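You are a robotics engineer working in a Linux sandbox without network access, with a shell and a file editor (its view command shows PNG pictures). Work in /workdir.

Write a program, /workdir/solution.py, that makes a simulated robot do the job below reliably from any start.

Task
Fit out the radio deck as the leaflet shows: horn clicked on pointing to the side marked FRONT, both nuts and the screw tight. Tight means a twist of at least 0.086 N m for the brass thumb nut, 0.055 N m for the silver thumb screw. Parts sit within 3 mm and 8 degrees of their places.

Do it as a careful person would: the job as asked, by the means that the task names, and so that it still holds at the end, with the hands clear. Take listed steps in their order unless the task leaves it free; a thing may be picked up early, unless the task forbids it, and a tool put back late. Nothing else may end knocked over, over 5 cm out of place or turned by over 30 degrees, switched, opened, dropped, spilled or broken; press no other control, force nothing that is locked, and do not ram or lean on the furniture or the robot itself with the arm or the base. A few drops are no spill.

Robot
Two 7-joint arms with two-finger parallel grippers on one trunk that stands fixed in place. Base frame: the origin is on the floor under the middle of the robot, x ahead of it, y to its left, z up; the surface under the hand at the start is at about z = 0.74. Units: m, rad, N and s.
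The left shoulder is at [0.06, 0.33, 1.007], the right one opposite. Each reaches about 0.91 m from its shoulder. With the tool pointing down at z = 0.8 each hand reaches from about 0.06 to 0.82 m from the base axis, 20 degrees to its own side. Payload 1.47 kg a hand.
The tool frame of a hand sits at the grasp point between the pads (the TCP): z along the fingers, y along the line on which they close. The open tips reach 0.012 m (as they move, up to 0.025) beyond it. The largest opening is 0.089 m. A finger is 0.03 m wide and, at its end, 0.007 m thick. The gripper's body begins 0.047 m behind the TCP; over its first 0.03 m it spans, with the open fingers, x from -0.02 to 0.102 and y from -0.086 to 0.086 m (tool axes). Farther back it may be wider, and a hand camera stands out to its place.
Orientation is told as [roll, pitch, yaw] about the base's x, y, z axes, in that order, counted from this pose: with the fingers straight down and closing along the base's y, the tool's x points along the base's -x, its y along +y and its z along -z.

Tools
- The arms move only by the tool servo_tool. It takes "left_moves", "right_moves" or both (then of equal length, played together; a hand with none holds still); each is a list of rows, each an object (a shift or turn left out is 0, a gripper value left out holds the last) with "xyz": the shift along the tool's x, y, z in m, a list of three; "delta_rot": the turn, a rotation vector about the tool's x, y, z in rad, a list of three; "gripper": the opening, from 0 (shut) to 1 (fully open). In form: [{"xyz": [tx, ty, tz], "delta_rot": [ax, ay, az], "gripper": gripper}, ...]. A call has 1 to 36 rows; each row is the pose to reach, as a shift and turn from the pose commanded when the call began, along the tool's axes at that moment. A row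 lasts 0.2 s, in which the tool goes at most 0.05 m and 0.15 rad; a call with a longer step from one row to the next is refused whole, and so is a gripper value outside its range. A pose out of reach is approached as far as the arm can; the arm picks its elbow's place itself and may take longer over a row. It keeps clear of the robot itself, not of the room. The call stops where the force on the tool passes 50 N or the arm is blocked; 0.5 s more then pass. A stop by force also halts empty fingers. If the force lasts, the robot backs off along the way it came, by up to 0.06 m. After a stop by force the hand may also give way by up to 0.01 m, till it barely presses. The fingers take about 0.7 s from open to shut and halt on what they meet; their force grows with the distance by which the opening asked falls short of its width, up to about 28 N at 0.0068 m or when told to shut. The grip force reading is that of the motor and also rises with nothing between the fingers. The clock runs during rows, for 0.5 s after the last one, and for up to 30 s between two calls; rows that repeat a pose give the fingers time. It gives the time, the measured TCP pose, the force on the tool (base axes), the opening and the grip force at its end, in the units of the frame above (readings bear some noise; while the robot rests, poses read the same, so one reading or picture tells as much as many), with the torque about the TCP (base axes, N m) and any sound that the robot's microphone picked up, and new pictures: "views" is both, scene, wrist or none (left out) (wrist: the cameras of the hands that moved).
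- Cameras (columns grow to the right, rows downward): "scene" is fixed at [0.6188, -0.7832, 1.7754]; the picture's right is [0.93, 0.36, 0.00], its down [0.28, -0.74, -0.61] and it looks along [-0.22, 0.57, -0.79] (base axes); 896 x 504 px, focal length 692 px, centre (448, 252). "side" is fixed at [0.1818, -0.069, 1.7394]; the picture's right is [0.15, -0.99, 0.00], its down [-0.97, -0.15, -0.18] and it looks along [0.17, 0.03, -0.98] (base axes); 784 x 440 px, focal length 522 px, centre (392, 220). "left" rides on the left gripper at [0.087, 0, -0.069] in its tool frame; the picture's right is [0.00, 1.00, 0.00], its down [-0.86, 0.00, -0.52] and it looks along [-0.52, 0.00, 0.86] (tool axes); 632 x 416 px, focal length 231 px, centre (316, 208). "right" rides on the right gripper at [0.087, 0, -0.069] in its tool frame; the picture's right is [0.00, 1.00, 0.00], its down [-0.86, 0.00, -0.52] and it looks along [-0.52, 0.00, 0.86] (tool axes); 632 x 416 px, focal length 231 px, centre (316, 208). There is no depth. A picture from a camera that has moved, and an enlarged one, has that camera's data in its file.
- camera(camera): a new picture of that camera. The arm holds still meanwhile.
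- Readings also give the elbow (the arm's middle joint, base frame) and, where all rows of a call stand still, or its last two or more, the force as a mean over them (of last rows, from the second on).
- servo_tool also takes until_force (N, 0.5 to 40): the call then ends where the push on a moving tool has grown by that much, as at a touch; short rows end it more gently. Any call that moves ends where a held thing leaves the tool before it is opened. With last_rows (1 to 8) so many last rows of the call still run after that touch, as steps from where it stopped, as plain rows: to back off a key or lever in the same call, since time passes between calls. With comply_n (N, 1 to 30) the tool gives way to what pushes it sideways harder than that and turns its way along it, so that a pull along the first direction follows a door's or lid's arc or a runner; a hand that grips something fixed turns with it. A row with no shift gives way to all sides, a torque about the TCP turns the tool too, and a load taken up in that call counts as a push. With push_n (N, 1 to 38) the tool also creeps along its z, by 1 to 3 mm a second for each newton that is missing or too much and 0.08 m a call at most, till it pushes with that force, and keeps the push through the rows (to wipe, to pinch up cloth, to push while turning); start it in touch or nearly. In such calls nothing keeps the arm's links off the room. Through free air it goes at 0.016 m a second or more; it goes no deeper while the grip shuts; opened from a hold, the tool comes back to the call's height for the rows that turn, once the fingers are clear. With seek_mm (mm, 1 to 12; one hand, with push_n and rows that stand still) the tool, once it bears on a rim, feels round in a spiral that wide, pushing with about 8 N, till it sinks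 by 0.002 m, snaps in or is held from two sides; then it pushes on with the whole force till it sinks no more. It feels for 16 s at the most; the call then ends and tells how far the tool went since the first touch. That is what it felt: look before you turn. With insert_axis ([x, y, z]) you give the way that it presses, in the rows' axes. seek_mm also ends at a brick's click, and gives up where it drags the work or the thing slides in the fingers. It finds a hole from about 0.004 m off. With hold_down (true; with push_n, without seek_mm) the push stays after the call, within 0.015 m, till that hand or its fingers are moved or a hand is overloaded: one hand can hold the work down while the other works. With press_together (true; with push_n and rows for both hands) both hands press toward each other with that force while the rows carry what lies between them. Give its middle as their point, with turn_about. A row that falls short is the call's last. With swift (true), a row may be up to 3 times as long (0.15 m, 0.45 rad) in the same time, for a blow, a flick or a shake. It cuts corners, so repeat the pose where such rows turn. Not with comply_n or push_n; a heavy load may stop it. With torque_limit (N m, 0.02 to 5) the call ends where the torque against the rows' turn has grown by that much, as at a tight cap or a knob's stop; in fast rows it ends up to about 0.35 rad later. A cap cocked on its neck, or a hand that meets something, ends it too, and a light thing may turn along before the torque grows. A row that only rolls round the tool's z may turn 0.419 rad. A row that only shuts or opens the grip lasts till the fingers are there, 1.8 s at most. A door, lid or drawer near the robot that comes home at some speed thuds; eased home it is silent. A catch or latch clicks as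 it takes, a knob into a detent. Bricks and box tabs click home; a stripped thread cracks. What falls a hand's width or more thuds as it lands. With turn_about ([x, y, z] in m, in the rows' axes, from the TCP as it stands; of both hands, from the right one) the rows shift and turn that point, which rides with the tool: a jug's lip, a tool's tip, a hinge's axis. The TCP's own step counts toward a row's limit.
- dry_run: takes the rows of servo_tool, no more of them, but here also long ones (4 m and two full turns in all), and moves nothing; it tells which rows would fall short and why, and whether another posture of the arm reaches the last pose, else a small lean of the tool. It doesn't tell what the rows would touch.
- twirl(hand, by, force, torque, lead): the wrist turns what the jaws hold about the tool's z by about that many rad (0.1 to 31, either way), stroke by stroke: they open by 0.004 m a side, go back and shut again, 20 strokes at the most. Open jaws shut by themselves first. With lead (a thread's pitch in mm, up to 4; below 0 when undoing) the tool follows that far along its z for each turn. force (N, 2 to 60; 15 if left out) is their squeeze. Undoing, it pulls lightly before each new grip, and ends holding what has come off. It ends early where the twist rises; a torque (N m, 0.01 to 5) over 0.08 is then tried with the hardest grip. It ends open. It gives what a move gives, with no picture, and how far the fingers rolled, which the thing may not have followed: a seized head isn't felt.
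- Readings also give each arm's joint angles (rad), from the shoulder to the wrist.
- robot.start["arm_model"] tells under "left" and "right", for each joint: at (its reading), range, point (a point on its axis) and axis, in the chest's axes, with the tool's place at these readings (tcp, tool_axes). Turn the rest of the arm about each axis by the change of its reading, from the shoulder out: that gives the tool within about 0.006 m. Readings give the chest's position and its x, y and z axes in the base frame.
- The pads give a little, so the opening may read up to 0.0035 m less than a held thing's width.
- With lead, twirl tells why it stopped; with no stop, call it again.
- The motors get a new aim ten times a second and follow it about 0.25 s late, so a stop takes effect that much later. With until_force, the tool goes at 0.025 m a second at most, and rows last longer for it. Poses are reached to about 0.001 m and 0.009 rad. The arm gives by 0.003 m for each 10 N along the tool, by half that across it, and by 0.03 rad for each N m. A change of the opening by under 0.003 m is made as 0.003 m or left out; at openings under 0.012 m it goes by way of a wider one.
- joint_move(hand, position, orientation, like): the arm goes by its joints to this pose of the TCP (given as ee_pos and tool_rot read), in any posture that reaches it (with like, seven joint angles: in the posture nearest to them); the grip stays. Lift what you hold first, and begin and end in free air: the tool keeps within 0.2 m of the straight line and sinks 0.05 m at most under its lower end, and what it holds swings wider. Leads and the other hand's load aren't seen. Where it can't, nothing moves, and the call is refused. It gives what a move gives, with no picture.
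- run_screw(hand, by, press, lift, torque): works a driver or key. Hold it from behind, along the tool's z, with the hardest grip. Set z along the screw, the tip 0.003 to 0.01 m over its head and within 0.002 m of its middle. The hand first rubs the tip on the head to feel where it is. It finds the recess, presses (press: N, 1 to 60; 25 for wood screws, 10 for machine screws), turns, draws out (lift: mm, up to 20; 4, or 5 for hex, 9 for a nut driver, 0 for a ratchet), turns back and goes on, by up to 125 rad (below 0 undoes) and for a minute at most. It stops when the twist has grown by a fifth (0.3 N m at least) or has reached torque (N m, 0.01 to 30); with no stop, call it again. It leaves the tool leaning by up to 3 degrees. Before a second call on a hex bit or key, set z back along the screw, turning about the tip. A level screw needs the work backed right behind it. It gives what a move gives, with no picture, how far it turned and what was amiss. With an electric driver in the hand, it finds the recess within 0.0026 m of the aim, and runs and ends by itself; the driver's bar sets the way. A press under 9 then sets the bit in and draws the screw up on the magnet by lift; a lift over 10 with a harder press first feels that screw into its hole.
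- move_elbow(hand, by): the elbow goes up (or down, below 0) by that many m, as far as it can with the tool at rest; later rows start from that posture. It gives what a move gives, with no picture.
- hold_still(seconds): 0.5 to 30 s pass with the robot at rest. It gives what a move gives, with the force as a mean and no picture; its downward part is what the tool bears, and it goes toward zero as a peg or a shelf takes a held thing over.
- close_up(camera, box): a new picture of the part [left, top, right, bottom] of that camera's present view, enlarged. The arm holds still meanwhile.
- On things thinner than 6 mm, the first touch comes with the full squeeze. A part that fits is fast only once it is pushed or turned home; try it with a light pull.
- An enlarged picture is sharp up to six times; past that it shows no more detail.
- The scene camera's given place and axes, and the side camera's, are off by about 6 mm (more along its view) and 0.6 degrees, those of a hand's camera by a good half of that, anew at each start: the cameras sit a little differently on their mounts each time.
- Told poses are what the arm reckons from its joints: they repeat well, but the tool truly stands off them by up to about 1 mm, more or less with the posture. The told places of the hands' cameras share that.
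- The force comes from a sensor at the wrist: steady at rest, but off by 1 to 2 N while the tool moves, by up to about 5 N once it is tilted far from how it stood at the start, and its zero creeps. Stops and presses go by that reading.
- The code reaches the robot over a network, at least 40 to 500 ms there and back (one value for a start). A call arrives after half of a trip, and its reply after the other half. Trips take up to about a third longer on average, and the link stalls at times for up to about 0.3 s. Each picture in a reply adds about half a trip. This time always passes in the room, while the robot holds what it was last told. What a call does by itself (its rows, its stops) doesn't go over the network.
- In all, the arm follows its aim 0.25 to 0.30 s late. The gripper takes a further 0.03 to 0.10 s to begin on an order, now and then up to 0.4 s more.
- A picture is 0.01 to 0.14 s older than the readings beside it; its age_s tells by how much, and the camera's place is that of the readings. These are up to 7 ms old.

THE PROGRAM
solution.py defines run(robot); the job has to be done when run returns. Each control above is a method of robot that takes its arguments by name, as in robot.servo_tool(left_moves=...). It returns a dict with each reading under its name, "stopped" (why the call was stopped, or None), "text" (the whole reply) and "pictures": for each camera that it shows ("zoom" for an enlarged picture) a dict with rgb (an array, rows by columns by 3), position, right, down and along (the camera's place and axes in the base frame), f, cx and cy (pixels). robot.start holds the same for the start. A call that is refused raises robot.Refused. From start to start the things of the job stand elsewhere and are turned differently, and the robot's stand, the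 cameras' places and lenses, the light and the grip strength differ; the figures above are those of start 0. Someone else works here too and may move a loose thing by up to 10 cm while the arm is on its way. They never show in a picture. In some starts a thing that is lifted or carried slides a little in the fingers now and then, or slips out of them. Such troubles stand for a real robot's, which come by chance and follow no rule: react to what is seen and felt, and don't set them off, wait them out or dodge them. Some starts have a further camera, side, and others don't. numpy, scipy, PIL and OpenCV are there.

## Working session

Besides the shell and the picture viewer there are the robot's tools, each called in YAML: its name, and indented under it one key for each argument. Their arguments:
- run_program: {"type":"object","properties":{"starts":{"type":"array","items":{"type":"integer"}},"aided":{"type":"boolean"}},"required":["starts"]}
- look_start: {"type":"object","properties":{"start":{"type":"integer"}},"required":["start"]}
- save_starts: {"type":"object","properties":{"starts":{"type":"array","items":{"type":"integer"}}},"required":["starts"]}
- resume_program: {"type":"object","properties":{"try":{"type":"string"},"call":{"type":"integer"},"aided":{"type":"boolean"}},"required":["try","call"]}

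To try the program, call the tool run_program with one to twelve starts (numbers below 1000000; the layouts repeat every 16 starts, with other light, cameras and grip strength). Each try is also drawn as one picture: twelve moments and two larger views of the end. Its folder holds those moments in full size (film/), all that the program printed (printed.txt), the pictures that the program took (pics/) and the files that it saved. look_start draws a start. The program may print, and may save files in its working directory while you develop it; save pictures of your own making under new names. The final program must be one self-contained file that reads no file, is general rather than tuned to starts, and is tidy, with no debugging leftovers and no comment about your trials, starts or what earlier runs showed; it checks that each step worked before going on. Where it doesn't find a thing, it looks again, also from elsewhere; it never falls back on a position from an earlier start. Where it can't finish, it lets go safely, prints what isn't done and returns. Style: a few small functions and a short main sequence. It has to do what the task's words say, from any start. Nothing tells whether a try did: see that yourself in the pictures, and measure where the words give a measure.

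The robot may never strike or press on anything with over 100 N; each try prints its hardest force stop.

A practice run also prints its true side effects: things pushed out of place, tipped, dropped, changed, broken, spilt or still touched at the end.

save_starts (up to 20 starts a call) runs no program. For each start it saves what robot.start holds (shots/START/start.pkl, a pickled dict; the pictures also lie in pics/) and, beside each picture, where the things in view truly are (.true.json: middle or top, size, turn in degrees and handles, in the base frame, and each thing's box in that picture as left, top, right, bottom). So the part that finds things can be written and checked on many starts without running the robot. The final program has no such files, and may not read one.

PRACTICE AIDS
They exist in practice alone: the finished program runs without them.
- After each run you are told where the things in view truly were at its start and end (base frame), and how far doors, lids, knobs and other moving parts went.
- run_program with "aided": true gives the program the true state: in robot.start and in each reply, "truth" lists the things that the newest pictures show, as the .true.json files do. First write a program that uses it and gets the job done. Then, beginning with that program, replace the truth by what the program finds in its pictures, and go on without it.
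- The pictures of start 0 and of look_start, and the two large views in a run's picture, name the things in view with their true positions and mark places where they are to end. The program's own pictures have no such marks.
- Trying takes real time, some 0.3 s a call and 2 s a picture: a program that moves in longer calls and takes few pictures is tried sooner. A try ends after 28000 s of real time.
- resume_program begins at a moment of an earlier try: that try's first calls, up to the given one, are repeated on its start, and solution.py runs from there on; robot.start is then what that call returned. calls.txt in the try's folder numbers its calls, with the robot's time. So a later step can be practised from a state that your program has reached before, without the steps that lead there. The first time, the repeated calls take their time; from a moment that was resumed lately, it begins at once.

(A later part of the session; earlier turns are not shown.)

```bash
cd /workdir && cat src/d_fit.py src/e_hand.py
```

```text
# ---------------------------------------------------------------- pictures and edge fitting

class Picture:
    """An image with its lens and the pose of its camera (x right, y down, z along the view)."""

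    def __init__(self, data, frame=np.eye(4)):
        self.rgb = np.asarray(data["rgb"])
        self.f, self.centre = data["f"], np.array([data["cx"], data["cy"]]) - 0.5
        self.size = np.array(self.rgb.shape[1::-1])
        self.told = pose(data["position"])
        axes = np.array([data["right"], data["down"], data["along"]]).T
        self.told[:3, :3] = Rotation.from_matrix(axes).as_matrix()
        self.camera = self.told = frame @ self.told
        self.screens, self.fields = [], {}
        self.smooth = cv2.GaussianBlur(self.rgb.astype(np.float32), (0, 0), 0.9)

    def pixels(self, local):
        return self.f * local[..., :2] / np.maximum(local[..., 2:], 1e-3) + self.centre

    def project(self, points):
        return self.pixels(apply(inv(self.camera), points))

    def at_height(self, uv, z):
        """Where the rays through these pixels meet a level."""
        rays = np.concatenate([(uv - self.centre) / self.f, np.ones_like(uv[..., :1])], -1) @ self.camera[:3, :3].T
        return self.camera[:3, 3] + rays * (z - self.camera[2, 3]) / np.minimum(rays[..., 2:], -1e-3)

    def inside(self, uv, margin=3):
        return ((uv > margin) & (uv < self.size - 1 - margin)).all(-1)

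    def screened(self, points):
        """Which points are covered by the hand or by another known thing."""
        hidden = np.zeros(len(points), bool)
        for shape, T, grow in self.screens:
            hidden |= shape.depth(apply(inv(T), self.camera[:3, 3]), apply(inv(T), points), grow) > 0
        return hidden


def sample(image, uv):
    uv = uv.astype(np.float32)
    return cv2.remap(image, uv[..., 0], uv[..., 1], cv2.INTER_LINEAR, borderMode=cv2.BORDER_REPLICATE)


def visible_edges(shape, picture, seen):
    """The shape's edge points in view, none twice in a place, with their pixels and normals; seen is its pose in the camera."""
    eye = inv(seen)[:3, 3]
    points, tangents = shape.edges(eye)
    uv = picture.pixels(apply(seen, points))
    along = picture.pixels(apply(seen, points + 0.1 * MM * tangents)) - uv
    keep = picture.inside(uv) & (norm(along) > 0.03 * MM * picture.f / norm(eye))
    keep[keep] = (shape.depth(eye, points[keep]) == 0) & ~picture.screened(apply(picture.camera @ seen, points[keep]))
    cells = np.floor(uv[keep] * norm(eye) / (0.8 * shape.spacing * MM * picture.f)) @ (1, 4096)
    keep = np.flatnonzero(keep)[np.sort(np.unique(cells, return_index=True)[1])]
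    return points[keep], uv[keep], unit(along[keep])[:, ::-1] * (1, -1)


def nearest_edges(picture, uv, normals, reach):
    """The offset along each normal (pixels) of the likeliest edge within reach, and its contrast."""
    step = max(0.5, reach / 12)
    offsets = np.arange(-np.ceil(reach / step) - 2, np.ceil(reach / step) + 3) * step
    across = uv[:, None] + offsets[:, None] * normals[:, None]
    side = (normals[:, ::-1] * (1, -1))[:, None] * max(1.5, step)
    profile = sum(sample(picture.smooth, across + k * side) for k in (-1, 0, 1)) / 3
    slope = norm(profile[:, 2:] - profile[:, :-2]) / (2 * min(step, 1.0))
    before, peak, after = slope[:, :-2], slope[:, 1:-1], slope[:, 2:]
    worth = np.sqrt(peak) * np.exp(-0.7 * (offsets[2:-2] / reach) ** 2) * (peak >= before) * (peak > after)
    best = np.arange(len(uv)), worth.argmax(1)
    bend = np.minimum(before[best] - 2 * peak[best] + after[best], -1e-6)
    fine = np.clip(0.5 * (before[best] - after[best]) / bend, -0.5, 0.5)
    return offsets[2:-2][best[1]] + fine * step, peak[best] * (worth[best] > 0)


def edge_field(smooth, blur):
    """Per pixel, the direction of the edge as (cos, sin) of its doubled angle, faded where it is weak."""
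    gx, gy = (cv2.Sobel(smooth, cv2.CV_32F, dx, 1 - dx, scale=1 / 8) for dx in (1, 0))
    xx, yy, xy = (gx * gx).sum(2), (gy * gy).sum(2), (gx * gy).sum(2)
    return cv2.GaussianBlur(np.dstack([xx - yy, 2 * xy]) / (xx + yy + 25)[..., None], (0, 0), blur)


def doubled(normals):
    return np.c_[normals[:, 0] ** 2 - normals[:, 1] ** 2, 2 * normals[:, 0] * normals[:, 1]]


def best_slide(picture, uv, normals, reach):
    """The shift, up to reach pixels, that lays most of the points on edges of their direction, and its score."""
    step = 2 ** max(0, int(np.log2(reach / 8)))
    if step not in picture.fields:
        picture.fields[step] = edge_field(picture.smooth, 0.7 * step)
    ticks = np.arange(-int(reach / step), int(reach / step) + 1) * step
    shifts = np.stack(np.meshgrid(ticks, ticks), -1).reshape(-1, 2)
    some = slice(None, None, 1 + len(uv) // 400)
    score = (sample(picture.fields[step], uv[some] + shifts[:, None]) * doubled(normals[some])).sum(2).mean(1)
    return shifts[score.argmax()], score.max() * len(uv)


def fit_edges(views, seen_at, spread, slides, reaches=(1.5, 1.5, 1.0, 1.0, 0.7, 0.5, 0.4)):
    """Finds the unknowns x (zero at first, give or take spread) that lay shapes' edges on pictures.

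    views are pairs of shape and picture, and seen_at(x) gives each shape's pose in its camera. The shapes are
    first slid whole by up to slides, then each edge point looks for its edge within reaches (all in mm).
    Also returns, for each edge point in view, whether it was found.
    """
    spread = np.array(spread, float)
    x = np.zeros(len(spread))
    for stage, reach in enumerate([*slides, *reaches]):
        poses = seen_at(x)
        nudged = [seen_at(x + 1e-6 * e) for e in np.eye(len(x))]
        rows, misses, weights, found = [], [], [], []
        for k, (shape, picture) in enumerate(views):
            points, uv, normals = visible_edges(shape, picture, poses[k])
            if len(points) < 5:
                continue
            scale = picture.f * MM / np.median(apply(poses[k], points)[:, 2])
            if stage < len(slides):
                offset = normals @ best_slide(picture, uv, normals, reach * scale)[0]
                contrast = np.full(len(uv), 9.0)
            else:
                offset, contrast = nearest_edges(picture, uv, normals, max(1.5, reach * scale))
            rows.append(np.array([((picture.pixels(apply(n[k], points)) - uv) * normals).sum(1)
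                                  for n in nudged]).T / (1e-6 * scale))
            misses.append(offset / scale)
            weights.append(contrast ** 2 / (contrast ** 2 + 9) * min(1.0, scale / 4) ** 2)
            found.append((contrast > 2) & (abs(offset) < max(0.9, 0.3 * scale)))
        if not rows:
            return x, np.zeros(1, bool)
        J, miss, weight = np.vstack(rows), np.concatenate(misses), np.concatenate(weights)
        dx = np.zeros(len(x))
        for _ in range(6):
            w = weight / (1 + ((miss - J @ dx) / (0.3 * reach)) ** 2) / max(0.6, reach) ** 2
            dx = np.linalg.solve((J.T * w) @ J + np.diag(spread ** -2), (J.T * w) @ miss - x / spread ** 2)
        x = x + dx
    return x, np.concatenate(found)


def fit_pose(shape, picture, guess, spread, slides, axes=np.eye(3), **options):
    """A shape's pose near a guess, and which of its edges were found; spread is along and about the axes."""
    middle = apply(guess, shape.points.mean(0))

    def moved(x):
        return pose(axes @ x[:3]) @ turned(guess, axes @ x[3:], middle)
    x, found = fit_edges([(shape, picture)], lambda x: [inv(picture.camera) @ moved(x)], spread, slides, **options)
    return moved(x), found


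# ---------------------------------------------------------------- one arm with its gripper and camera

FULL_OPENING = 0.0887
GIVE = 0.0005  # m for each N of push
DOWN = pose(turn=(0, np.pi, 0))
UPPER_ARM, FOREARM, WRIST_OFFSET, WRIST_TO_TCP = 0.2977, 0.3511, 0.076, 0.247


class Trouble(Exception):
    """A step did not work; the message says what was seen or felt."""


class Hand:
    """Its poses are in the world, which is the deck's frame once the deck is found; base is the robot's pose there."""

    def __init__(self, robot, side):
        self.robot, self.side, self.reply = robot, side, robot.start
        self.sign = 1 if side == "left" else -1
        self.base, self.fix, self.drift = np.eye(4), np.eye(4), np.zeros(3)
        self.root = np.add(robot.start["chest position"], robot.start["arm_model"][side]["point"][0])
        self.tool = self.read_pose()
        picture = Picture(robot.start["pictures"][side])
        self.lens = picture.f, picture.centre, picture.size
        self.mount = inv(self.tool) @ picture.told
        self.parked, self.gripped = False, 0

    def read(self, name):
        return np.array(self.reply[f"{self.side}_{name}"], float)

    def read_pose(self):
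        turn = Rotation.from_euler("xyz", self.read("tool_rot")).as_rotvec()
        return self.base @ pose(self.read("ee_pos") + self.drift, turn) @ DOWN

    @property
    def width(self):
        return float(self.read("grip_width"))

    @property
    def shoulder(self):
        return apply(self.base, self.root)

    def anchor(self, deck):
        """Moves the world's origin to where this hand's camera saw the deck."""
        self.base, self.tool = inv(deck) @ self.base, inv(deck) @ self.tool

    def posture(self, at, axis):
        """With the elbow up: the span from shoulder to wrist, the wrist's bend, and where its roll is zero."""
        top = at - WRIST_TO_TCP * axis - self.shoulder
        forearm = unit(top)
        for _ in range(4):
            zero = unit(forearm - dot(forearm, axis)[..., None] * axis)
            wrist = top - WRIST_OFFSET * zero
            span, out = norm(wrist), unit(wrist)
            cosine = (FOREARM ** 2 + span ** 2 - UPPER_ARM ** 2) / (2 * FOREARM * span)
            droop = 0.22 + np.arccos(np.clip(cosine, -1, 1))[..., None]
            forearm = np.cos(droop) * out - np.sin(droop) * unit(UP - out[..., 2:] * out)
        return span, angle(forearm, axis), zero

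    def roll(self, T):
        zero = self.posture(T[..., :3, 3], T[..., :3, 2])[2]
        return np.arctan2(dot(T[..., :3, 1], zero), dot(T[..., :3, 0], zero))

    def rolled(self, at, axis, roll):
        """The tool pose at a place, pointing along axis, with the last joint at about that angle."""
        zero = self.posture(at, axis)[2]
        x = np.cos(roll) * zero - np.sin(roll) * np.cross(axis, zero)
        T = pose(at)
        T[:3, :3] = np.c_[x, np.cross(axis, x), axis]
        return T

    def present_roll(self):
        joint = self.sign * self.read("joint angles")[6]
        return joint + wrap(self.roll(self.tool) - joint)

    def strain(self, T):
        """How awkward tool poses are for this arm; infinite where they are out of reach."""
        span, bend, _ = self.posture(T[..., :3, 3], T[..., :3, 2])
        roll = abs(self.roll(T))
        across = -self.sign * apply(inv(self.base), T[..., :3, 3] - WRIST_TO_TCP * T[..., :3, 2])[..., 1]
        beyond = np.maximum(0, [40 * (span - 0.615), 4 * (0.28 - span), 2 * (roll - 2.3), 2 * (0.8 - bend),
                                2 * (bend - 2.0), 3 * across]).sum(0)
        within = (0.2 < span) & (span < 0.641) & (0.5 < bend) & (bend < 2.5) & (roll < 2.8) & (across < 0.25)
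        return np.where(within, 0.5 * span + 0.02 * roll + beyond, np.inf)

    def call(self, control, **arguments):
        """Any control other than rows that moves this arm."""
        self.reply = getattr(self.robot, control)(hand=self.side, **arguments)
        self.tool = self.read_pose()
        return self.reply

    def is_at(self, T):
        told = self.read_pose()
        return norm(T[:3, 3] - told[:3, 3]) < 3.5 * MM and norm(turn_of(inv(T) @ told)) < 0.03

    def raise_elbow(self):
        """The elbow wanders sideways on long moves; it goes back up once it leans over."""
        out = unit(self.tool[:3, 3] - WRIST_TO_TCP * self.tool[:3, 2] - self.shoulder)
        elbow = apply(self.base, self.read("elbow")) - self.shoulder
        if abs(elbow @ unit(np.cross(out, UP))) > 0.07:
            self.call("move_elbow", by=0.3)

    def follow(self, poses, opening=None, **options):
        """Goes through tool poses, one to a row. Tells whether it got through without a stop."""
        for first in range(0, len(poses), 36):
            steps = [inv(self.tool) @ T for T in poses[first:first + 36]]
            rows = [{"xyz": T[:3, 3].tolist(), "delta_rot": turn_of(T).tolist()} for T in steps]
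            if opening is not None:
                rows[0]["gripper"] = float(min(1, opening / FULL_OPENING))
            self.reply = self.robot.servo_tool(**{f"{self.side}_moves": rows}, **options)
            aim = poses[first + len(steps) - 1]
            there = self.is_at(aim) and not self.reply["stopped"] and "push_n" not in options
            self.tool = aim if there else self.read_pose()
            if self.width < self.gripped - 3 * MM:
                self.gripped = 0
                raise Trouble("it slipped in the fingers")
            if self.reply["stopped"]:
                return False
        return True

    def leg(self, goal):
        """Poses from here to goal, straight on and with the last joint kept within its range."""
        a, first, last = self.tool, self.present_roll(), self.roll(goal)
        shift, lean = goal[:3, 3] - a[:3, 3], goal[:3, 2] - a[:3, 2]
        n = int(max(norm(shift) / 0.02, abs(last - first) / 0.09, norm(lean) / 0.05)) + 1
        return [self.rolled(a[:3, 3] + t * shift, unit(a[:3, 2] + t * lean), first + t * (last - first))
                for t in np.arange(n + 1) / n]

    def straight(self, goal, step=0.02, **options):
        return self.follow(between(self.tool, goal, step), **options)

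    def press(self, force, rows=10, **feel):
        """Pushes straight down with a force, then takes the strain off the arm again."""
        if self.follow([self.tool] * rows, push_n=force, insert_axis=(-self.tool[2, :3]).tolist(), **feel):
            text = self.reply["text"]
            self.follow([raised(self.tool, GIVE * force)] * 2)
            self.tool = self.read_pose()
            return text
        return self.reply["text"]

    def twist(self, by, opening, **options):
        """Sets the fingers, then turns the last joint alone."""
        turns = np.linspace(0, by, int(abs(by) / 0.2) + 2)
        return self.follow([self.tool @ flat(0, 0, 0, a) for a in turns], opening, **options)

    def grip(self, opening):
        self.follow([self.tool] * 3, opening=opening)

    def picture(self, point=None, radius=None):
        """The camera's whole view, or a close-up of a ball round a point. It also tells the tool's exact pose."""
        if point is None:
            data = self.robot.camera(camera=self.side)["pictures"][self.side]
        else:
            f, centre, size = self.lens
            local = apply(inv(self.tool @ self.mount @ self.fix), point)
            depth = max(local[2], 0.03)
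            half = size / 2 * np.clip(2 * f * radius * norm(local) / depth ** 2 / size[1], 1 / 6, 1)
            middle = np.clip(f * local[:2] / depth + centre, half, size - half)
            box = np.r_[middle - half, middle + half].round().astype(int).tolist()
            data = self.robot.close_up(camera=self.side, box=box)["pictures"]["zoom"]
        picture = Picture(data, self.base)
        self.tool = picture.told @ inv(self.mount)
        self.drift = apply(inv(self.base), self.tool[:3, 3]) - self.read("ee_pos")
        picture.camera = picture.told @ self.fix
        picture.screens = [(FINGER, self.tool @ T, 0.8 * MM) for T in finger_poses(self.width)]
        return picture
```

```bash
cd /workdir && cat src/f_plan.py src/g_move.py
```

```text
# ---------------------------------------------------------------- the parts, and how to take them where they belong

TABLE = -10 * MM
LEANS = np.radians(np.add.outer([0, 90, 180, -90], [0, 15, 35, 45, 55, 75]).ravel())
PAD_SPOTS = np.array([(0, 7), (0, 5), (0, 3.2), (9, 5), (-9, 5), (9, 3.2), (-9, 3.2), (11, 3.8), (-11, 3.8),
                      (12.5, 5), (-12.5, 5)]) * MM
YAWS = np.radians(np.arange(0, 360, 15))
ROOM_TO_TAKE, ROOM_TO_LEAVE = 10 * MM, 4.5 * MM


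def grasps_of(pinches):
    """Tool poses in a part's frame, with their widths and how loosely they hold.

    A pinch is the yaw of the line on which the fingers close (None: the part's z), the width and the point taken.
    """
    poses, widths, costs = [], [], []
    for yaw, width, point in pinches:
        frame = pose(np.array(point) * MM, (np.pi / 2, 0, 0) if yaw is None else (0, 0, yaw - np.pi / 2))
        for flip in (0, np.pi):
            for lean in LEANS:
                T = frame @ pose(turn=(0, np.pi + lean, 0)) @ flat(0, 0, 0, flip)
                for aside, deep in PAD_SPOTS:
                    poses.append(T @ pose((aside, 0, deep - tip_reach(width * MM))))
                    widths.append(width * MM)
                    costs.append(60 * (0.007 - deep) + 40 * abs(aside))
    return np.array(poses), np.array(widths), np.array(costs)


class Part:
    """ups are the directions of its own frame that can point up while it lies still, the usual one first.

    x is its place on the deck. levels are its heights (mm): where it begins to go in, where it is surely in,
    where it is let go, and where it ends.
    """

    def __init__(self, name, shape, ups, pinches, x, levels, yaws=(0,)):
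        self.name, self.shape, self.yaws = name, shape, yaws
        self.entry, self.inside, self.level, self.home = np.array(levels) * MM
        self.seat = pose((x * MM, 0, self.level))
        self.middle = (shape.points.min(0) + shape.points.max(0)) / 2
        self.radius = norm(shape.points - self.middle).max()
        self.rests = [self.resting(pose(turn=swing(up, UP))) for up in ups]
        self.grasps, self.widths, self.looseness = grasps_of(pinches)
        self.round = len(yaws) > 2
        self.pose, self.grasp, self.held, self.misses = None, None, None, []
        self.seated, self.done = False, False

    def resting(self, T):
        """The pose turned as T, with its middle over the origin and its lowest point at z = 0."""
        return pose((*-apply(T, self.middle)[:2], -apply(T, self.shape.points)[:, 2].min())) @ T

    def twins(self, T):
        """The poses that look the same as T. Of a round part on its side, those with x level."""
        if self.round and abs(T[2, 2]) < 0.7:
            return [T @ flat(0, 0, 0, np.arctan2(-T[2, 0], T[2, 1]))]
        return [T @ flat(0, 0, 0, yaw) for yaw in self.yaws]

    def like(self, T, other):
        """The pose that looks the same as T and is turned the least from the other."""
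        if self.round:
            return T @ flat(0, 0, 0, yaw_of(inv(T) @ other))
        return min(self.twins(T), key=lambda twin: norm(turn_of(inv(twin) @ other)))

    def offset(self, T, other):
        """How far apart, and how far turned from each other, two poses of the part are."""
        return norm(apply(T, self.middle) - apply(other, self.middle)), norm(turn_of(inv(self.like(T, other)) @ other))

    @property
    def place(self):
        return apply(self.pose, self.middle)


def make_parts():
    across = np.pi / 2
    servo = Part("servo", servo_shape(), [UP, Y, -Y], [(across, 19.7, (0, 0, 30)), (0, 54.7, (0, 0, 24))],
                 -48, (45.5, 19.2, 15.7, 15.7))
    clamp = Part("clamp", clamp_shape(), [UP], [(across, 30, (0, 0, 4.2))], -48, (57.2, 47.2, 44.2, 44.2), (0, np.pi))
    nuts = [Part(name, nut_shape(), [UP, Y], [(0, 14.2, (0, 0, 6.3))], x, (57.2, 54.9, 53.9, 49.2), YAWS)
            for name, x in (("first nut", -13), ("second nut", -83))]
    horn = Part("horn", horn_shape(), [UP, -UP, X, -X], [(0, 14.1, (0, 0, 6.2)), (across, 35.9, (0, -10.9, 4.8))],
                -58, (60.8, 59.2, 57.5, 56.3))
    screw = Part("screw", screw_shape(), [UP, Y, -UP], [(0, 12.6, (0, 0, 15)), (None, 18.9, (0, 0, 9.6))],
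                 -58, (64, 62, 61, 56.1), YAWS)
    pack = Part("pack", pack_shape(), [UP, -UP, Y, -Y, X, -X], [(across, 46.7, (0, 0, 20)), (None, 24.5, (0, 0, 12.2))],
                42.4, (30.5, 20.5, 17.7, 17.7))
    return [servo, clamp, *nuts, horn, screw, pack]


def lattice(x0, x1, y0, y1, z0, z1, spacing=9.0):
    """Points on the faces of a box (mm)."""
    ticks = [np.linspace(a, b, int((b - a) / spacing) + 2) for a, b in ((x0, x1), (y0, y1), (z0, z1))]
    points = grid(*ticks)
    return points[((points == points.min(0)) | (points == points.max(0))).any(1)] * MM


def finger_points(opening):
    """The outlines of the fingers' plates and spines, in the tool's frame."""
    plate = np.vstack([rounded(15.6, 0, 38), np.c_[np.arange(-10.5, 11, 3), np.zeros(8)],
                       [(x, y) for x in (-15.6, 15.6) for y in range(6, 36, 4)]])
    spine = np.array([(x, y) for x in (-8.2, -2.7, 2.7, 8.2) for y in (6, 14, 25, 40)])
    points = np.vstack([np.c_[outline, np.full(len(outline), z)]
                        for outline, z in ((plate, 0.2), (plate, 3.8), (plate, 7.3), (spine, 11), (spine, 14))]) * MM
    return np.vstack([apply(T, points) for T in finger_poses(opening)])


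def body_points(opening):
    """The gripper's links, its body and camera, and the wrist, in the tool's frame."""
    links = opening / MM / 2 + 42
    camera = apply(pose((0.087, 0, -0.069), (0, -0.547, 0)), lattice(-13, 13, -14, 14, -26, 1))
    return np.vstack([lattice(-19, 19, -links + 20, links - 20, -30, -22), lattice(-20, 20, -links, links, -80, -47, 13),
                      lattice(-58, 38, -45, 45, -140, -90, 16), lattice(-48, 48, -48, 48, -290, -150, 24), camera])


class Relief:
    """The heights of what stands on the table, on a grid of 1 mm, for a hand to keep clear of."""
    HALF = np.array([480, 380])

    def __init__(self, parts):
        x, y = np.indices(2 * self.HALF + 1) * MM - self.HALF[:, None, None] * MM
        leaflet, neighbours = np.clip((y - 0.122) * 1.45, 0, 0.28), 0.07 * (x < -0.355)
        self.exact = TABLE + np.maximum(leaflet, neighbours)
        for shape, T in [(BOARD, np.eye(4)), (DECK, np.eye(4))] + [(p.shape, p.pose) for p in parts if p.pose is not None]:
            self.draw(shape, T)
        self.near, self.wide = (ndimage.maximum_filter(self.exact, size) for size in (3, 17))
        self.low = ndimage.minimum_filter(self.exact, 5)

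    def cells(self, points):
        cells = np.clip(np.rint(points[..., :2] / MM).astype(int) + self.HALF, 0, 2 * self.HALF)
        return cells[..., 0], cells[..., 1]

    def draw(self, shape, T):
        i, j = self.cells(apply(T, shape.points))
        i, j = np.mgrid[i.min():i.max() + 1, j.min():j.max() + 1].reshape(2, -1)
        ground = np.c_[(np.c_[i, j] - self.HALF) * MM, np.full(len(i), TABLE)]
        depth = shape.depth(apply(inv(T), ground + UP), apply(inv(T), ground))
        self.exact[i, j] = np.maximum(self.exact[i, j], TABLE + depth)

    def gap(self, heights, poses, points):
        """For each pose, how far the lowest of the points that ride with it is above the heights."""
        placed = points @ np.swapaxes(poses[..., :3, :3], -1, -2) + poses[..., None, :3, 3]
        return (placed[..., 2] - heights[self.cells(placed)]).min(-1)


def grasp_costs(hands, relief, part, T, room, seated=False):
    """For each hand and grasp, the cost of holding the part that way at pose T; infinite where it can't be done."""
    tools = T @ part.grasps
    lean, skew = angle(tools[:, :3, 2], -UP), abs(tools[:, 2, 1])
    costs = np.array([hand.strain(tools) + hand.strain(raised(tools, 0.04)) for hand in hands]) / 2
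    costs += part.looseness + 1.5 * lean + 2 * skew + [[0.1 * hand.parked] for hand in hands]
    for miss in part.misses:
        costs += 1.5 * (abs(tools - miss)[:, :3] < (0.3, 0.3, 0.3, 0.02)).all((1, 2))
    costs[:, (lean > 1.1) | (skew > 0.45)] = np.inf
    if seated:
        costs[:, tools[:, 2, 0] < -0.3] = np.inf
    if seated and "nut" in part.name:
        costs[:, (lean > 0.01) | (norm(part.grasps[:, :2, 3]) > 1 * MM)] = np.inf
    if seated and part.name == "horn":
        costs[:, part.widths > part.widths[0]] = np.inf
    for width in np.unique(part.widths):
        some = np.flatnonzero(np.isfinite(costs).any(0) & (part.widths == width))
        fingers = np.vstack([finger_points(width), finger_points(width + room)])
        tips = relief.gap(relief.near, tools[some], fingers)
        body = relief.gap(relief.wide, tools[some], body_points(width + room))
        tight = 200 * np.maximum(0, 1.3 * MM - tips) + 30 * np.maximum(0, 0.025 - body)
        costs[:, some] += np.where((tips > 0.4 * MM) & (body > 6 * MM), tight, np.inf)
    return costs


def free_spots(relief, radius, count=4):
    """Places on the board with room round them, well apart from one another."""
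    clear = ndimage.distance_transform_edt(abs(relief.exact) < 0.5 * MM) * MM
    clear = np.minimum(clear, radius + 0.03) - 0.05 * norm(np.indices(clear.shape).T - relief.HALF).T * MM
    spots = []
    for _ in range(count):
        cell = np.array(np.unravel_index(clear.argmax(), clear.shape))
        spots.append((cell - relief.HALF) * MM)
        clear[max(0, cell[0] - 70):cell[0] + 70, max(0, cell[1] - 70):cell[1] + 70] = -1
    return spots


def stops_for(part, relief, rests):
    """Poses in which the part could be set down on the board."""
    stops = [flat(*spot, 0, yaw) @ rest for spot in free_spots(relief, part.radius) for rest in rests for yaw in YAWS[::2]]
    return [T for T in stops if relief.gap(relief.wide, T, part.shape.points) > -0.5 * MM]


def plan(hands, relief, part):
    """The hand, the grasp and the pose to set the part down in: its seat, or a stop on the way to a better grasp."""
    def costs_at(poses, room, seated=False):
        return np.array([grasp_costs(hands, relief, part, T, room, seated) for T in poses])
    twins, seats = part.twins(part.pose), part.twins(part.seat)
    here, ahead, stops = costs_at(twins, ROOM_TO_TAKE), costs_at(seats, ROOM_TO_LEAVE, seated=True), []
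    if (here.min(0) + ahead).min() > 6:
        stops = stops_for(part, relief, part.rests[1:] if part.name == "screw" else part.rests)
        there, best = costs_at(stops, ROOM_TO_TAKE), ahead.min(0)
        for _ in range(2):
            via = there + (there + best).min((1, 2))[:, None, None] + 1
            best = np.minimum(best, via.min(0))
        ahead = np.concatenate([ahead, via])
    total = here.min(0) + ahead
    if not np.isfinite(total.min()):
        raise Trouble("no hand has a clear way to take it")
    goal, hand, grasp = np.unravel_index(total.argmin(), total.shape)
    part.pose = twins[here[:, hand, grasp].argmin()]
    return hands[hand], grasp, (seats + stops)[goal], goal < len(seats)


# ---------------------------------------------------------------- moving about

class Job:
    def __init__(self, robot):
        self.hands = [Hand(robot, side) for side in ("left", "right")]
        self.hand, self.parts, self.looks = self.hands[0], make_parts(), []

    def relief(self, without=None):
        return Relief([part for part in self.parts if part is not without])

    def screen(self, picture, without=None):
        """Tells a picture which known things may stand in front of what is looked for."""
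        known = [(DECK, np.eye(4))] * (without is not DECK)
        known += [(part.shape, part.pose) for part in self.parts if part.pose is not None and part is not without]
        picture.screens = picture.screens[:2] + [(shape, T, -0.2 * MM) for shape, T in known]
        return picture


def glide(hand, way, opening=None):
    """Through free air, by way of some poses."""
    way = [hand.tool, *way]
    if not hand.follow([T for a, b in zip(way, way[1:]) for T in between(a, b, 0.03)], opening):
        raise Trouble(f"the {hand.side} arm was stopped: {hand.reply['stopped']}")


def travel(hand, goal, relief=None, cargo=np.zeros((0, 3)), margin=0.03, opening=None):
    """Goes up, across and down to goal, with the hand and the cargo's points a margin above everything."""
    poses = np.array(hand.leg(goal))
    lifts = np.zeros(len(poses))
    if relief is not None:
        points = np.vstack([finger_points(opening or hand.width), finger_points(hand.width), cargo,
                            body_points(max(hand.width, opening or 0))])
        lifts = ndimage.maximum_filter1d(np.maximum(0, margin - relief.gap(relief.wide, poses, points)), 5)
    way = [raised(T, lift) for T, lift in zip(poses, lifts)]
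    glide(hand, way[:1] * 2)
    for first in range(0, len(way), 24):
        glide(hand, way[first:first + 24], opening)
        hand.raise_elbow()
    if not hand.is_at(way[-1]):
        glide(hand, way[-1:])
    if not hand.is_at(way[-1]):
        raise Trouble(f"the {hand.side} arm does not reach")
    glide(hand, [goal])


def park(hand, relief=None):
    if not hand.parked:
        aside = hand.shoulder + hand.base[:3, :3] @ (0.27, 0.17 * hand.sign, 0.02)
        travel(hand, hand.rolled(aside, -UP, -0.5 * hand.sign), relief, margin=0.08)
        hand.parked = True


def bring_out(job, hand, relief=None):
    """Makes room for a hand to work."""
    park(job.hands[hand is job.hands[0]], relief)
    job.hand, hand.parked = hand, False


def overlook(hand, spot, height, ahead, lean=0.3):
    """The tool pose that has the camera straight above a spot, with the fingers on the side opposite to ahead."""
    out = unit(np.array([*ahead[:2], 0]))
    T = pose(turn=lean * np.cross(out, UP)) @ flat(0, 0, 0, np.arctan2(-out[1], -out[0])) @ DOWN
    return pose(spot + height * UP - apply(T, hand.mount[:3, 3])) @ T
```

```bash
cd /workdir && cat src/h_see.py src/i_find.py
```

```text
# ---------------------------------------------------------------- finding the deck

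def board_in(picture, level):
    """The pose of the green board in a picture, up to a half turn; None unless it is all there."""
    red, green, blue = cv2.GaussianBlur(picture.smooth, (0, 0), 1).transpose(2, 0, 1)
    mask = ((green > 1.12 * red + 3) & (green > blue + 2)).astype(np.uint8)
    mask = cv2.morphologyEx(mask, cv2.MORPH_OPEN, np.ones((3, 3)))
    for outline in cv2.findContours(cv2.dilate(mask, np.ones((9, 9))), cv2.RETR_EXTERNAL, cv2.CHAIN_APPROX_NONE)[0]:
        within = cv2.drawContours(np.zeros_like(mask), [outline], 0, 1, -1) & mask
        points = picture.at_height(np.argwhere(within)[:, ::-1].astype(float), level)
        centre, size, turn = cv2.minAreaRect(points[:, :2].astype(np.float32))
        if abs(max(size) - 0.595) < 0.035 and abs(min(size) - 0.215) < 0.025:
            return flat(*centre, level, np.radians(turn + 90 * (size[0] < size[1])))
    return None


def find_deck(job):
    """Looks down from high above until the board is in view, and anchors both hands to the deck on it."""
    hand = job.hands[0]
    bring_out(job, hand)
    for x, y in ((0.5, 0.02), (0.62, 0.1), (0.42, -0.08), (0.5, 0.25), (0.55, -0.15)):
        travel(hand, overlook(hand, np.array([x, y, 0.75]), 0.44, X, 0.45), opening=FULL_OPENING)
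        fit_fingers(hand)
        board = board_in(hand.picture(), 0.74 - TABLE)
        if board is not None:
            picture = hand.picture(board[:3, 3], 0.12)
            deck, found = max((fit_pose(DECK, picture, board @ flat(0, 0, 0, yaw), (0.01, 0.01, 0.002, 0.002, 0.002, 0.03),
                                        (15, 6)) for yaw in (0, np.pi)), key=lambda fit: fit[1].mean())
            if found.mean() > 0.5:
                for each in job.hands:
                    each.anchor(flat(*deck[:3, 3], yaw_of(deck)))
                return
    raise Trouble("the deck is nowhere to be seen")


def fit_fingers(hand):
    """Finds how the camera truly sits from where it sees the fingers. Returns the picture."""
    picture = hand.picture(hand.tool[:3, 3], 0.04)
    picture.screens, fingers = [], finger_poses(hand.width)
    x, found = fit_edges([(FINGER, picture)] * 2,
                         lambda x: [inv(hand.mount @ hand.fix @ pose(x[:3], x[3:])) @ T for T in fingers],
                         [0.004] * 3 + [0.006] * 3, (9, 4, 2))
    if found.mean() > 0.6:
        hand.fix = hand.fix @ pose(x[:3], x[3:])
    return picture


def calibrate(job, hand):
    """Sees the servo's well from four sides, and fits the camera's seat and the deck's pose together."""
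    relief, well = job.relief(), np.array([-0.048, 0, 0.04])
    bring_out(job, hand, relief)
    out = (well - hand.shoulder) * (1, 1, 0)
    at = well + 0.07 * UP - unit(out) * max(0, norm(out) - 0.66)
    pictures, close = [], []
    for roll in (-2.2, -0.75, 0.75, 2.2):
        travel(hand, hand.rolled(at, -UP, roll * hand.sign), relief, opening=0.06)
        if abs(roll) < 1:
            close.append(fit_fingers(hand))
        pictures.append(hand.picture(well, 0.05))
    views = [(DECK, picture) for picture in pictures] + [(FINGER, picture) for picture in close for _ in range(2)]
    fingers = finger_poses(hand.width) * len(close)

    def seen_at(x):
        fix, deck, slack = hand.fix @ pose(x[:3], x[3:6]), pose(x[6:9], x[9:12]), pose(x[12:15], x[15:])
        return [inv(p.told @ fix) @ deck for p in pictures] + [inv(hand.mount @ fix) @ slack @ T for T in fingers]
    spread = [0.002] * 3 + [0.006] * 3 + [0.006, 0.006, 0.003, 0.002, 0.002, 0.02] + [0.0006] * 3 + [0.002] * 3
    x, found = fit_edges(views, seen_at, spread, (8, 4, 2))
    if found.mean() < 0.6:
        raise Trouble(f"the {hand.side} camera does not make out the deck")
    hand.fix, slack = hand.fix @ pose(x[:3], x[3:6]), pose(x[12:15], x[15:])
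    hand.mount, hand.tool = inv(slack) @ hand.mount, hand.tool @ slack
    hand.anchor(pose(x[6:9], x[9:12]))


# ---------------------------------------------------------------- finding the parts

LOOKOUTS = [(0, (-0.165, -0.04), 0.36, Y), (1, (0.165, -0.04), 0.36, Y), (0, (-0.04, -0.07), 0.3, Y + X),
            (1, (0.04, -0.07), 0.3, Y - X), (0, (-0.24, -0.1), 0.27, Y - X), (1, (0.25, -0.1), 0.27, Y + X)]
FAIR_SHARE, GOOD_SHARE = 0.63, 0.8


def tint(rgb, colour):
    """How much (0 to 1) pixels are of a colour."""
    r, g, b = np.moveaxis(np.log(rgb + 10.0), -1, 0)
    ruddy, golden = r - g, g - b
    margin = {"grey": 0.2 - np.maximum(abs(ruddy), 0.8 * abs(golden)), "red": ruddy - 0.7, "blue": -0.3 - golden,
              "yellow": 0.7 * np.minimum(golden - np.maximum(0.5, 0.33 + 1.3 * ruddy), 0.4 + 2 * ruddy)}[colour]
    return np.clip(0.5 + 6 * margin, 0, 1)


def likeness(shape, picture, T):
    """How well (0 to 1) the worst of a shape's colours shows where it should."""
    shares, eye = [], apply(inv(T), picture.camera[:3, 3])
    for colour, marks in shape.marks.items():
        points = apply(T, marks[shape.depth(eye, marks) == 0])
        uv = picture.project(points[~picture.screened(points)])
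        if picture.inside(uv).sum() > 2:
            shares.append(tint(sample(picture.smooth, uv[None, picture.inside(uv)]), colour).mean())
    return min(shares, default=0)


def stands_out(image, size):
    """What is left of an image when all patches wider than size are taken away."""
    return cv2.morphologyEx(image.astype(np.float32), cv2.MORPH_TOPHAT, np.ones((size, size)))


def paint(part, rgb):
    """How much each cell (1 mm) of a plan of the table has of the look that sets this part apart."""
    light = rgb.max(-1) / np.median(rgb.max(-1))
    if part.name == "servo":
        return stands_out(tint(rgb, "grey") * (light < 0.65), 58)
    if part.name == "screw":
        return stands_out(tint(rgb, "grey") * (light > 0.65), 21)
    if part.round:
        return stands_out(np.log((rgb[..., 1] + 6) / (rgb[..., 2] + 6)), 19) * tint(rgb, "yellow")
    return tint(rgb, next(iter(part.shape.marks)))


def sightings(job, part, picture, count=4):
    """The places where a picture shows a patch of the part's look and size, the likeliest first."""
    points = np.moveaxis(np.mgrid[-0.35:0.35:MM, -0.19:0.135:MM], 0, -1)
    points = np.dstack([points, np.full(points.shape[:2], part.middle[2])])
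    uv, heed = picture.project(points), np.ones(picture.rgb.shape[:2], np.float32)
    for shape, T, _ in job.screen(picture, part).screens:
        outline = cv2.convexHull(picture.project(apply(T, shape.points)).astype(np.int32))
        cv2.fillConvexPoly(heed, outline, 0.3 * (shape is DECK and part.name != "servo"))
    look = paint(part, sample(picture.smooth, uv)) * sample(cv2.erode(heed, np.ones((3, 3))), uv) * picture.inside(uv)
    score = cv2.GaussianBlur(look, (0, 0), 0.5 * part.radius / MM, borderType=cv2.BORDER_CONSTANT)
    peaks = (score == ndimage.maximum_filter(score, int(1.5 * part.radius / MM))) & (score > 0.06)
    return [np.average(points, (0, 1), look * (norm(points - peak) < 1.3 * part.radius) + 1e-9)
            for peak in points[peaks][np.argsort(-score[peaks])[:count]]]


def settled(part, T, picture, relief):
    """A fitted pose put right by the knowledge that the part lies on something."""
    T = part.twins(T)[0]
    up = max((sign * rest[2, :3] for rest in part.rests for sign in (1, -1)), key=lambda up: up @ T[2, :3])
    if angle(up, T[2, :3]) < (0.14 if part.round else 0.05):
        T = turned(T, swing(T[:3, :3] @ up, UP), apply(T, part.middle))
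    gap, ray = relief.gap(relief.low, T, part.shape.points), apply(T, part.middle) - picture.camera[:3, 3]
    return pose(-gap * ray / ray[2]) @ T if -15 * MM < gap < 4 * MM else T


def slid(part, picture, T, reach):
    """A pose shifted across the view, by up to reach, onto the picture's edges, and how well it lies there."""
    _, uv, normals = visible_edges(part.shape, picture, inv(picture.camera) @ T)
    if len(uv) < 30:
        return 0, T
    middle = apply(T, part.middle)
    shift, score = best_slide(picture, uv, normals, reach * picture.f / norm(middle - picture.camera[:3, 3]))
    T = pose(picture.at_height(picture.project(middle) + shift, middle[2]) - middle) @ T
    return score * (1 + likeness(part.shape, picture, T)), T


def tipped(part, picture, T):
    """Tips, turns and lifts a guess step by step while it lies better on the picture's edges."""
    reach = 0.001 + 0.1 * part.radius
    score, T = slid(part, picture, T, reach)
    for _ in range(6):
        middle = apply(T, part.middle)
        ray = unit(middle - picture.camera[:3, 3])
        steps = [turned(T, sign * turn, middle) for sign in (1, -1) for turn in (0.13 * X, 0.13 * Y, 0.05 * UP)]
        steps += [pose(sign * 0.006 * ray) @ T for sign in (1, -1) if not part.round]
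        better, step = max((slid(part, picture, step, reach) for step in steps), key=lambda pair: pair[0])
        if better < 1.01 * score:
            break
        score, T = better, step
    return T


def guesses(part, picture, relief, place, rests, reach):
    """The part laid down near a place in every way, each slid onto the picture's edges; the best few."""
    ticks = np.linspace(-0.7, 0.7, 21) * part.radius
    around, tried = relief.exact[relief.cells(place + grid(ticks, ticks, [0]))], []
    for level in np.unique(np.round([np.median(around), around.min(), min(around.max(), np.median(around) + 0.008)], 3)):
        for rest in rests:
            middle = picture.at_height(picture.project(place), level + apply(rest, part.middle)[2])
            yaws = [0] if part.round and abs(rest[2, 2]) > 0.7 else np.radians(np.arange(0, 360, 8))
            tried += [slid(part, picture, flat(*middle[:2], level, yaw) @ rest, reach) for yaw in yaws]
    best = []
    for _, T in sorted(tried, key=lambda pair: -pair[0]):
        if len(best) < 5 and all(part.offset(T, other)[1] > 0.3 or abs(T - other)[2, 3] > 5 * MM for other in best):
            best.append(T)
    return best


def trials(part, picture, relief, place, reach):
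    """Batches of guesses, from the likely to the unlikely."""
    if part.pose is not None:
        yield [slid(part, picture, part.pose, reach)[1]]
    usual = 2 if part.name == "screw" else 1
    yield guesses(part, picture, relief, place, part.rests[:usual], reach)
    yield guesses(part, picture, relief, place, part.rests[usual:], reach)


def judge(part, picture, relief, guess, slack):
    """Fits a guess. Gives what speaks for the outcome, the share of its edges that were found, and its pose."""
    T, found = fit_pose(part.shape, picture, guess, (0.005, 0.005, 0.004 * slack, 0.1 * slack, 0.1 * slack, 0.15), (3,))
    like, gap = likeness(part.shape, picture, T), relief.gap(relief.low, T, part.shape.points)
    expected = part.pose is not None and np.less(part.offset(T, part.pose), (0.005, 0.3)).all()
    odd = int(T[2, 2] < 0.7 and part.name != "screw") + int(relief.exact[relief.cells(T[:3, 3])] > 0.01)
    plausible = 1 - 0.06 * slack - 0.15 * odd - min(0.25, 30 * max(0, abs(gap) - 2 * MM))
    if found.mean() * (1 if expected else plausible) < FAIR_SHARE or len(found) < 40 or like < (0.05 if expected else 0.25):
        return 0, 0, None
    return (found.sum() - 0.7 * (~found).sum()) * (1 + like) * plausible, found.mean(), T


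def recognise(job, part, hand, place):
    """Takes a close-up of a place and sets the part's pose from it, or to None where the part is not there."""
    relief, reach = job.relief(without=part), 0.004 + 0.4 * part.radius
    picture = job.screen(hand.picture(place, part.radius + reach), part)
    best = 0, 0, None
    for batch in trials(part, picture, relief, place, reach):
        fits = [judge(part, picture, relief, T, 0.1) for T in batch]
        fits += [judge(part, picture, relief, tipped(part, picture, T), 1) for T in batch[:3]]
        best = max([best] + fits, key=lambda fit: fit[0])
        if best[1] > GOOD_SHARE:
            break
    if best[2] is not None and not part.round:
        flips = [best[2] @ pose(part.middle, np.pi * axis) @ pose(-part.middle) for axis in (X, Y, UP)]
        best = max([best] + [judge(part, picture, relief, T, 1) for T in flips], key=lambda fit: fit[0])
    part.pose = None if best[2] is None else settled(part, best[2], picture, relief)


def search(job, parts, near):
    """Looks for the parts from one lookout after another until all are found, from fresh and near ones first."""
    def effort(k):
        return job.looks.count(k) + 8 * norm(near[:2] - LOOKOUTS[k][1]) + (k > 1)
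    for k in sorted(range(len(LOOKOUTS)), key=effort):
        if any(part.pose is None for part in parts):
            side, spot, height, ahead = LOOKOUTS[k]
            hand, spot, relief = job.hands[side], np.array([*spot, 0]), job.relief()
            job.looks.append(k)
            bring_out(job, hand, relief)
            travel(hand, overlook(hand, spot, height, ahead), relief, margin=0.05, opening=FULL_OPENING)
            picture = hand.picture(spot, 0.52 * height)
            for part in sorted(parts, key=lambda part: -part.radius):
                for place in sightings(job, part, picture) if part.pose is None else []:
                    recognise(job, part, hand, place)
                    if part.pose is not None:
                        break
```

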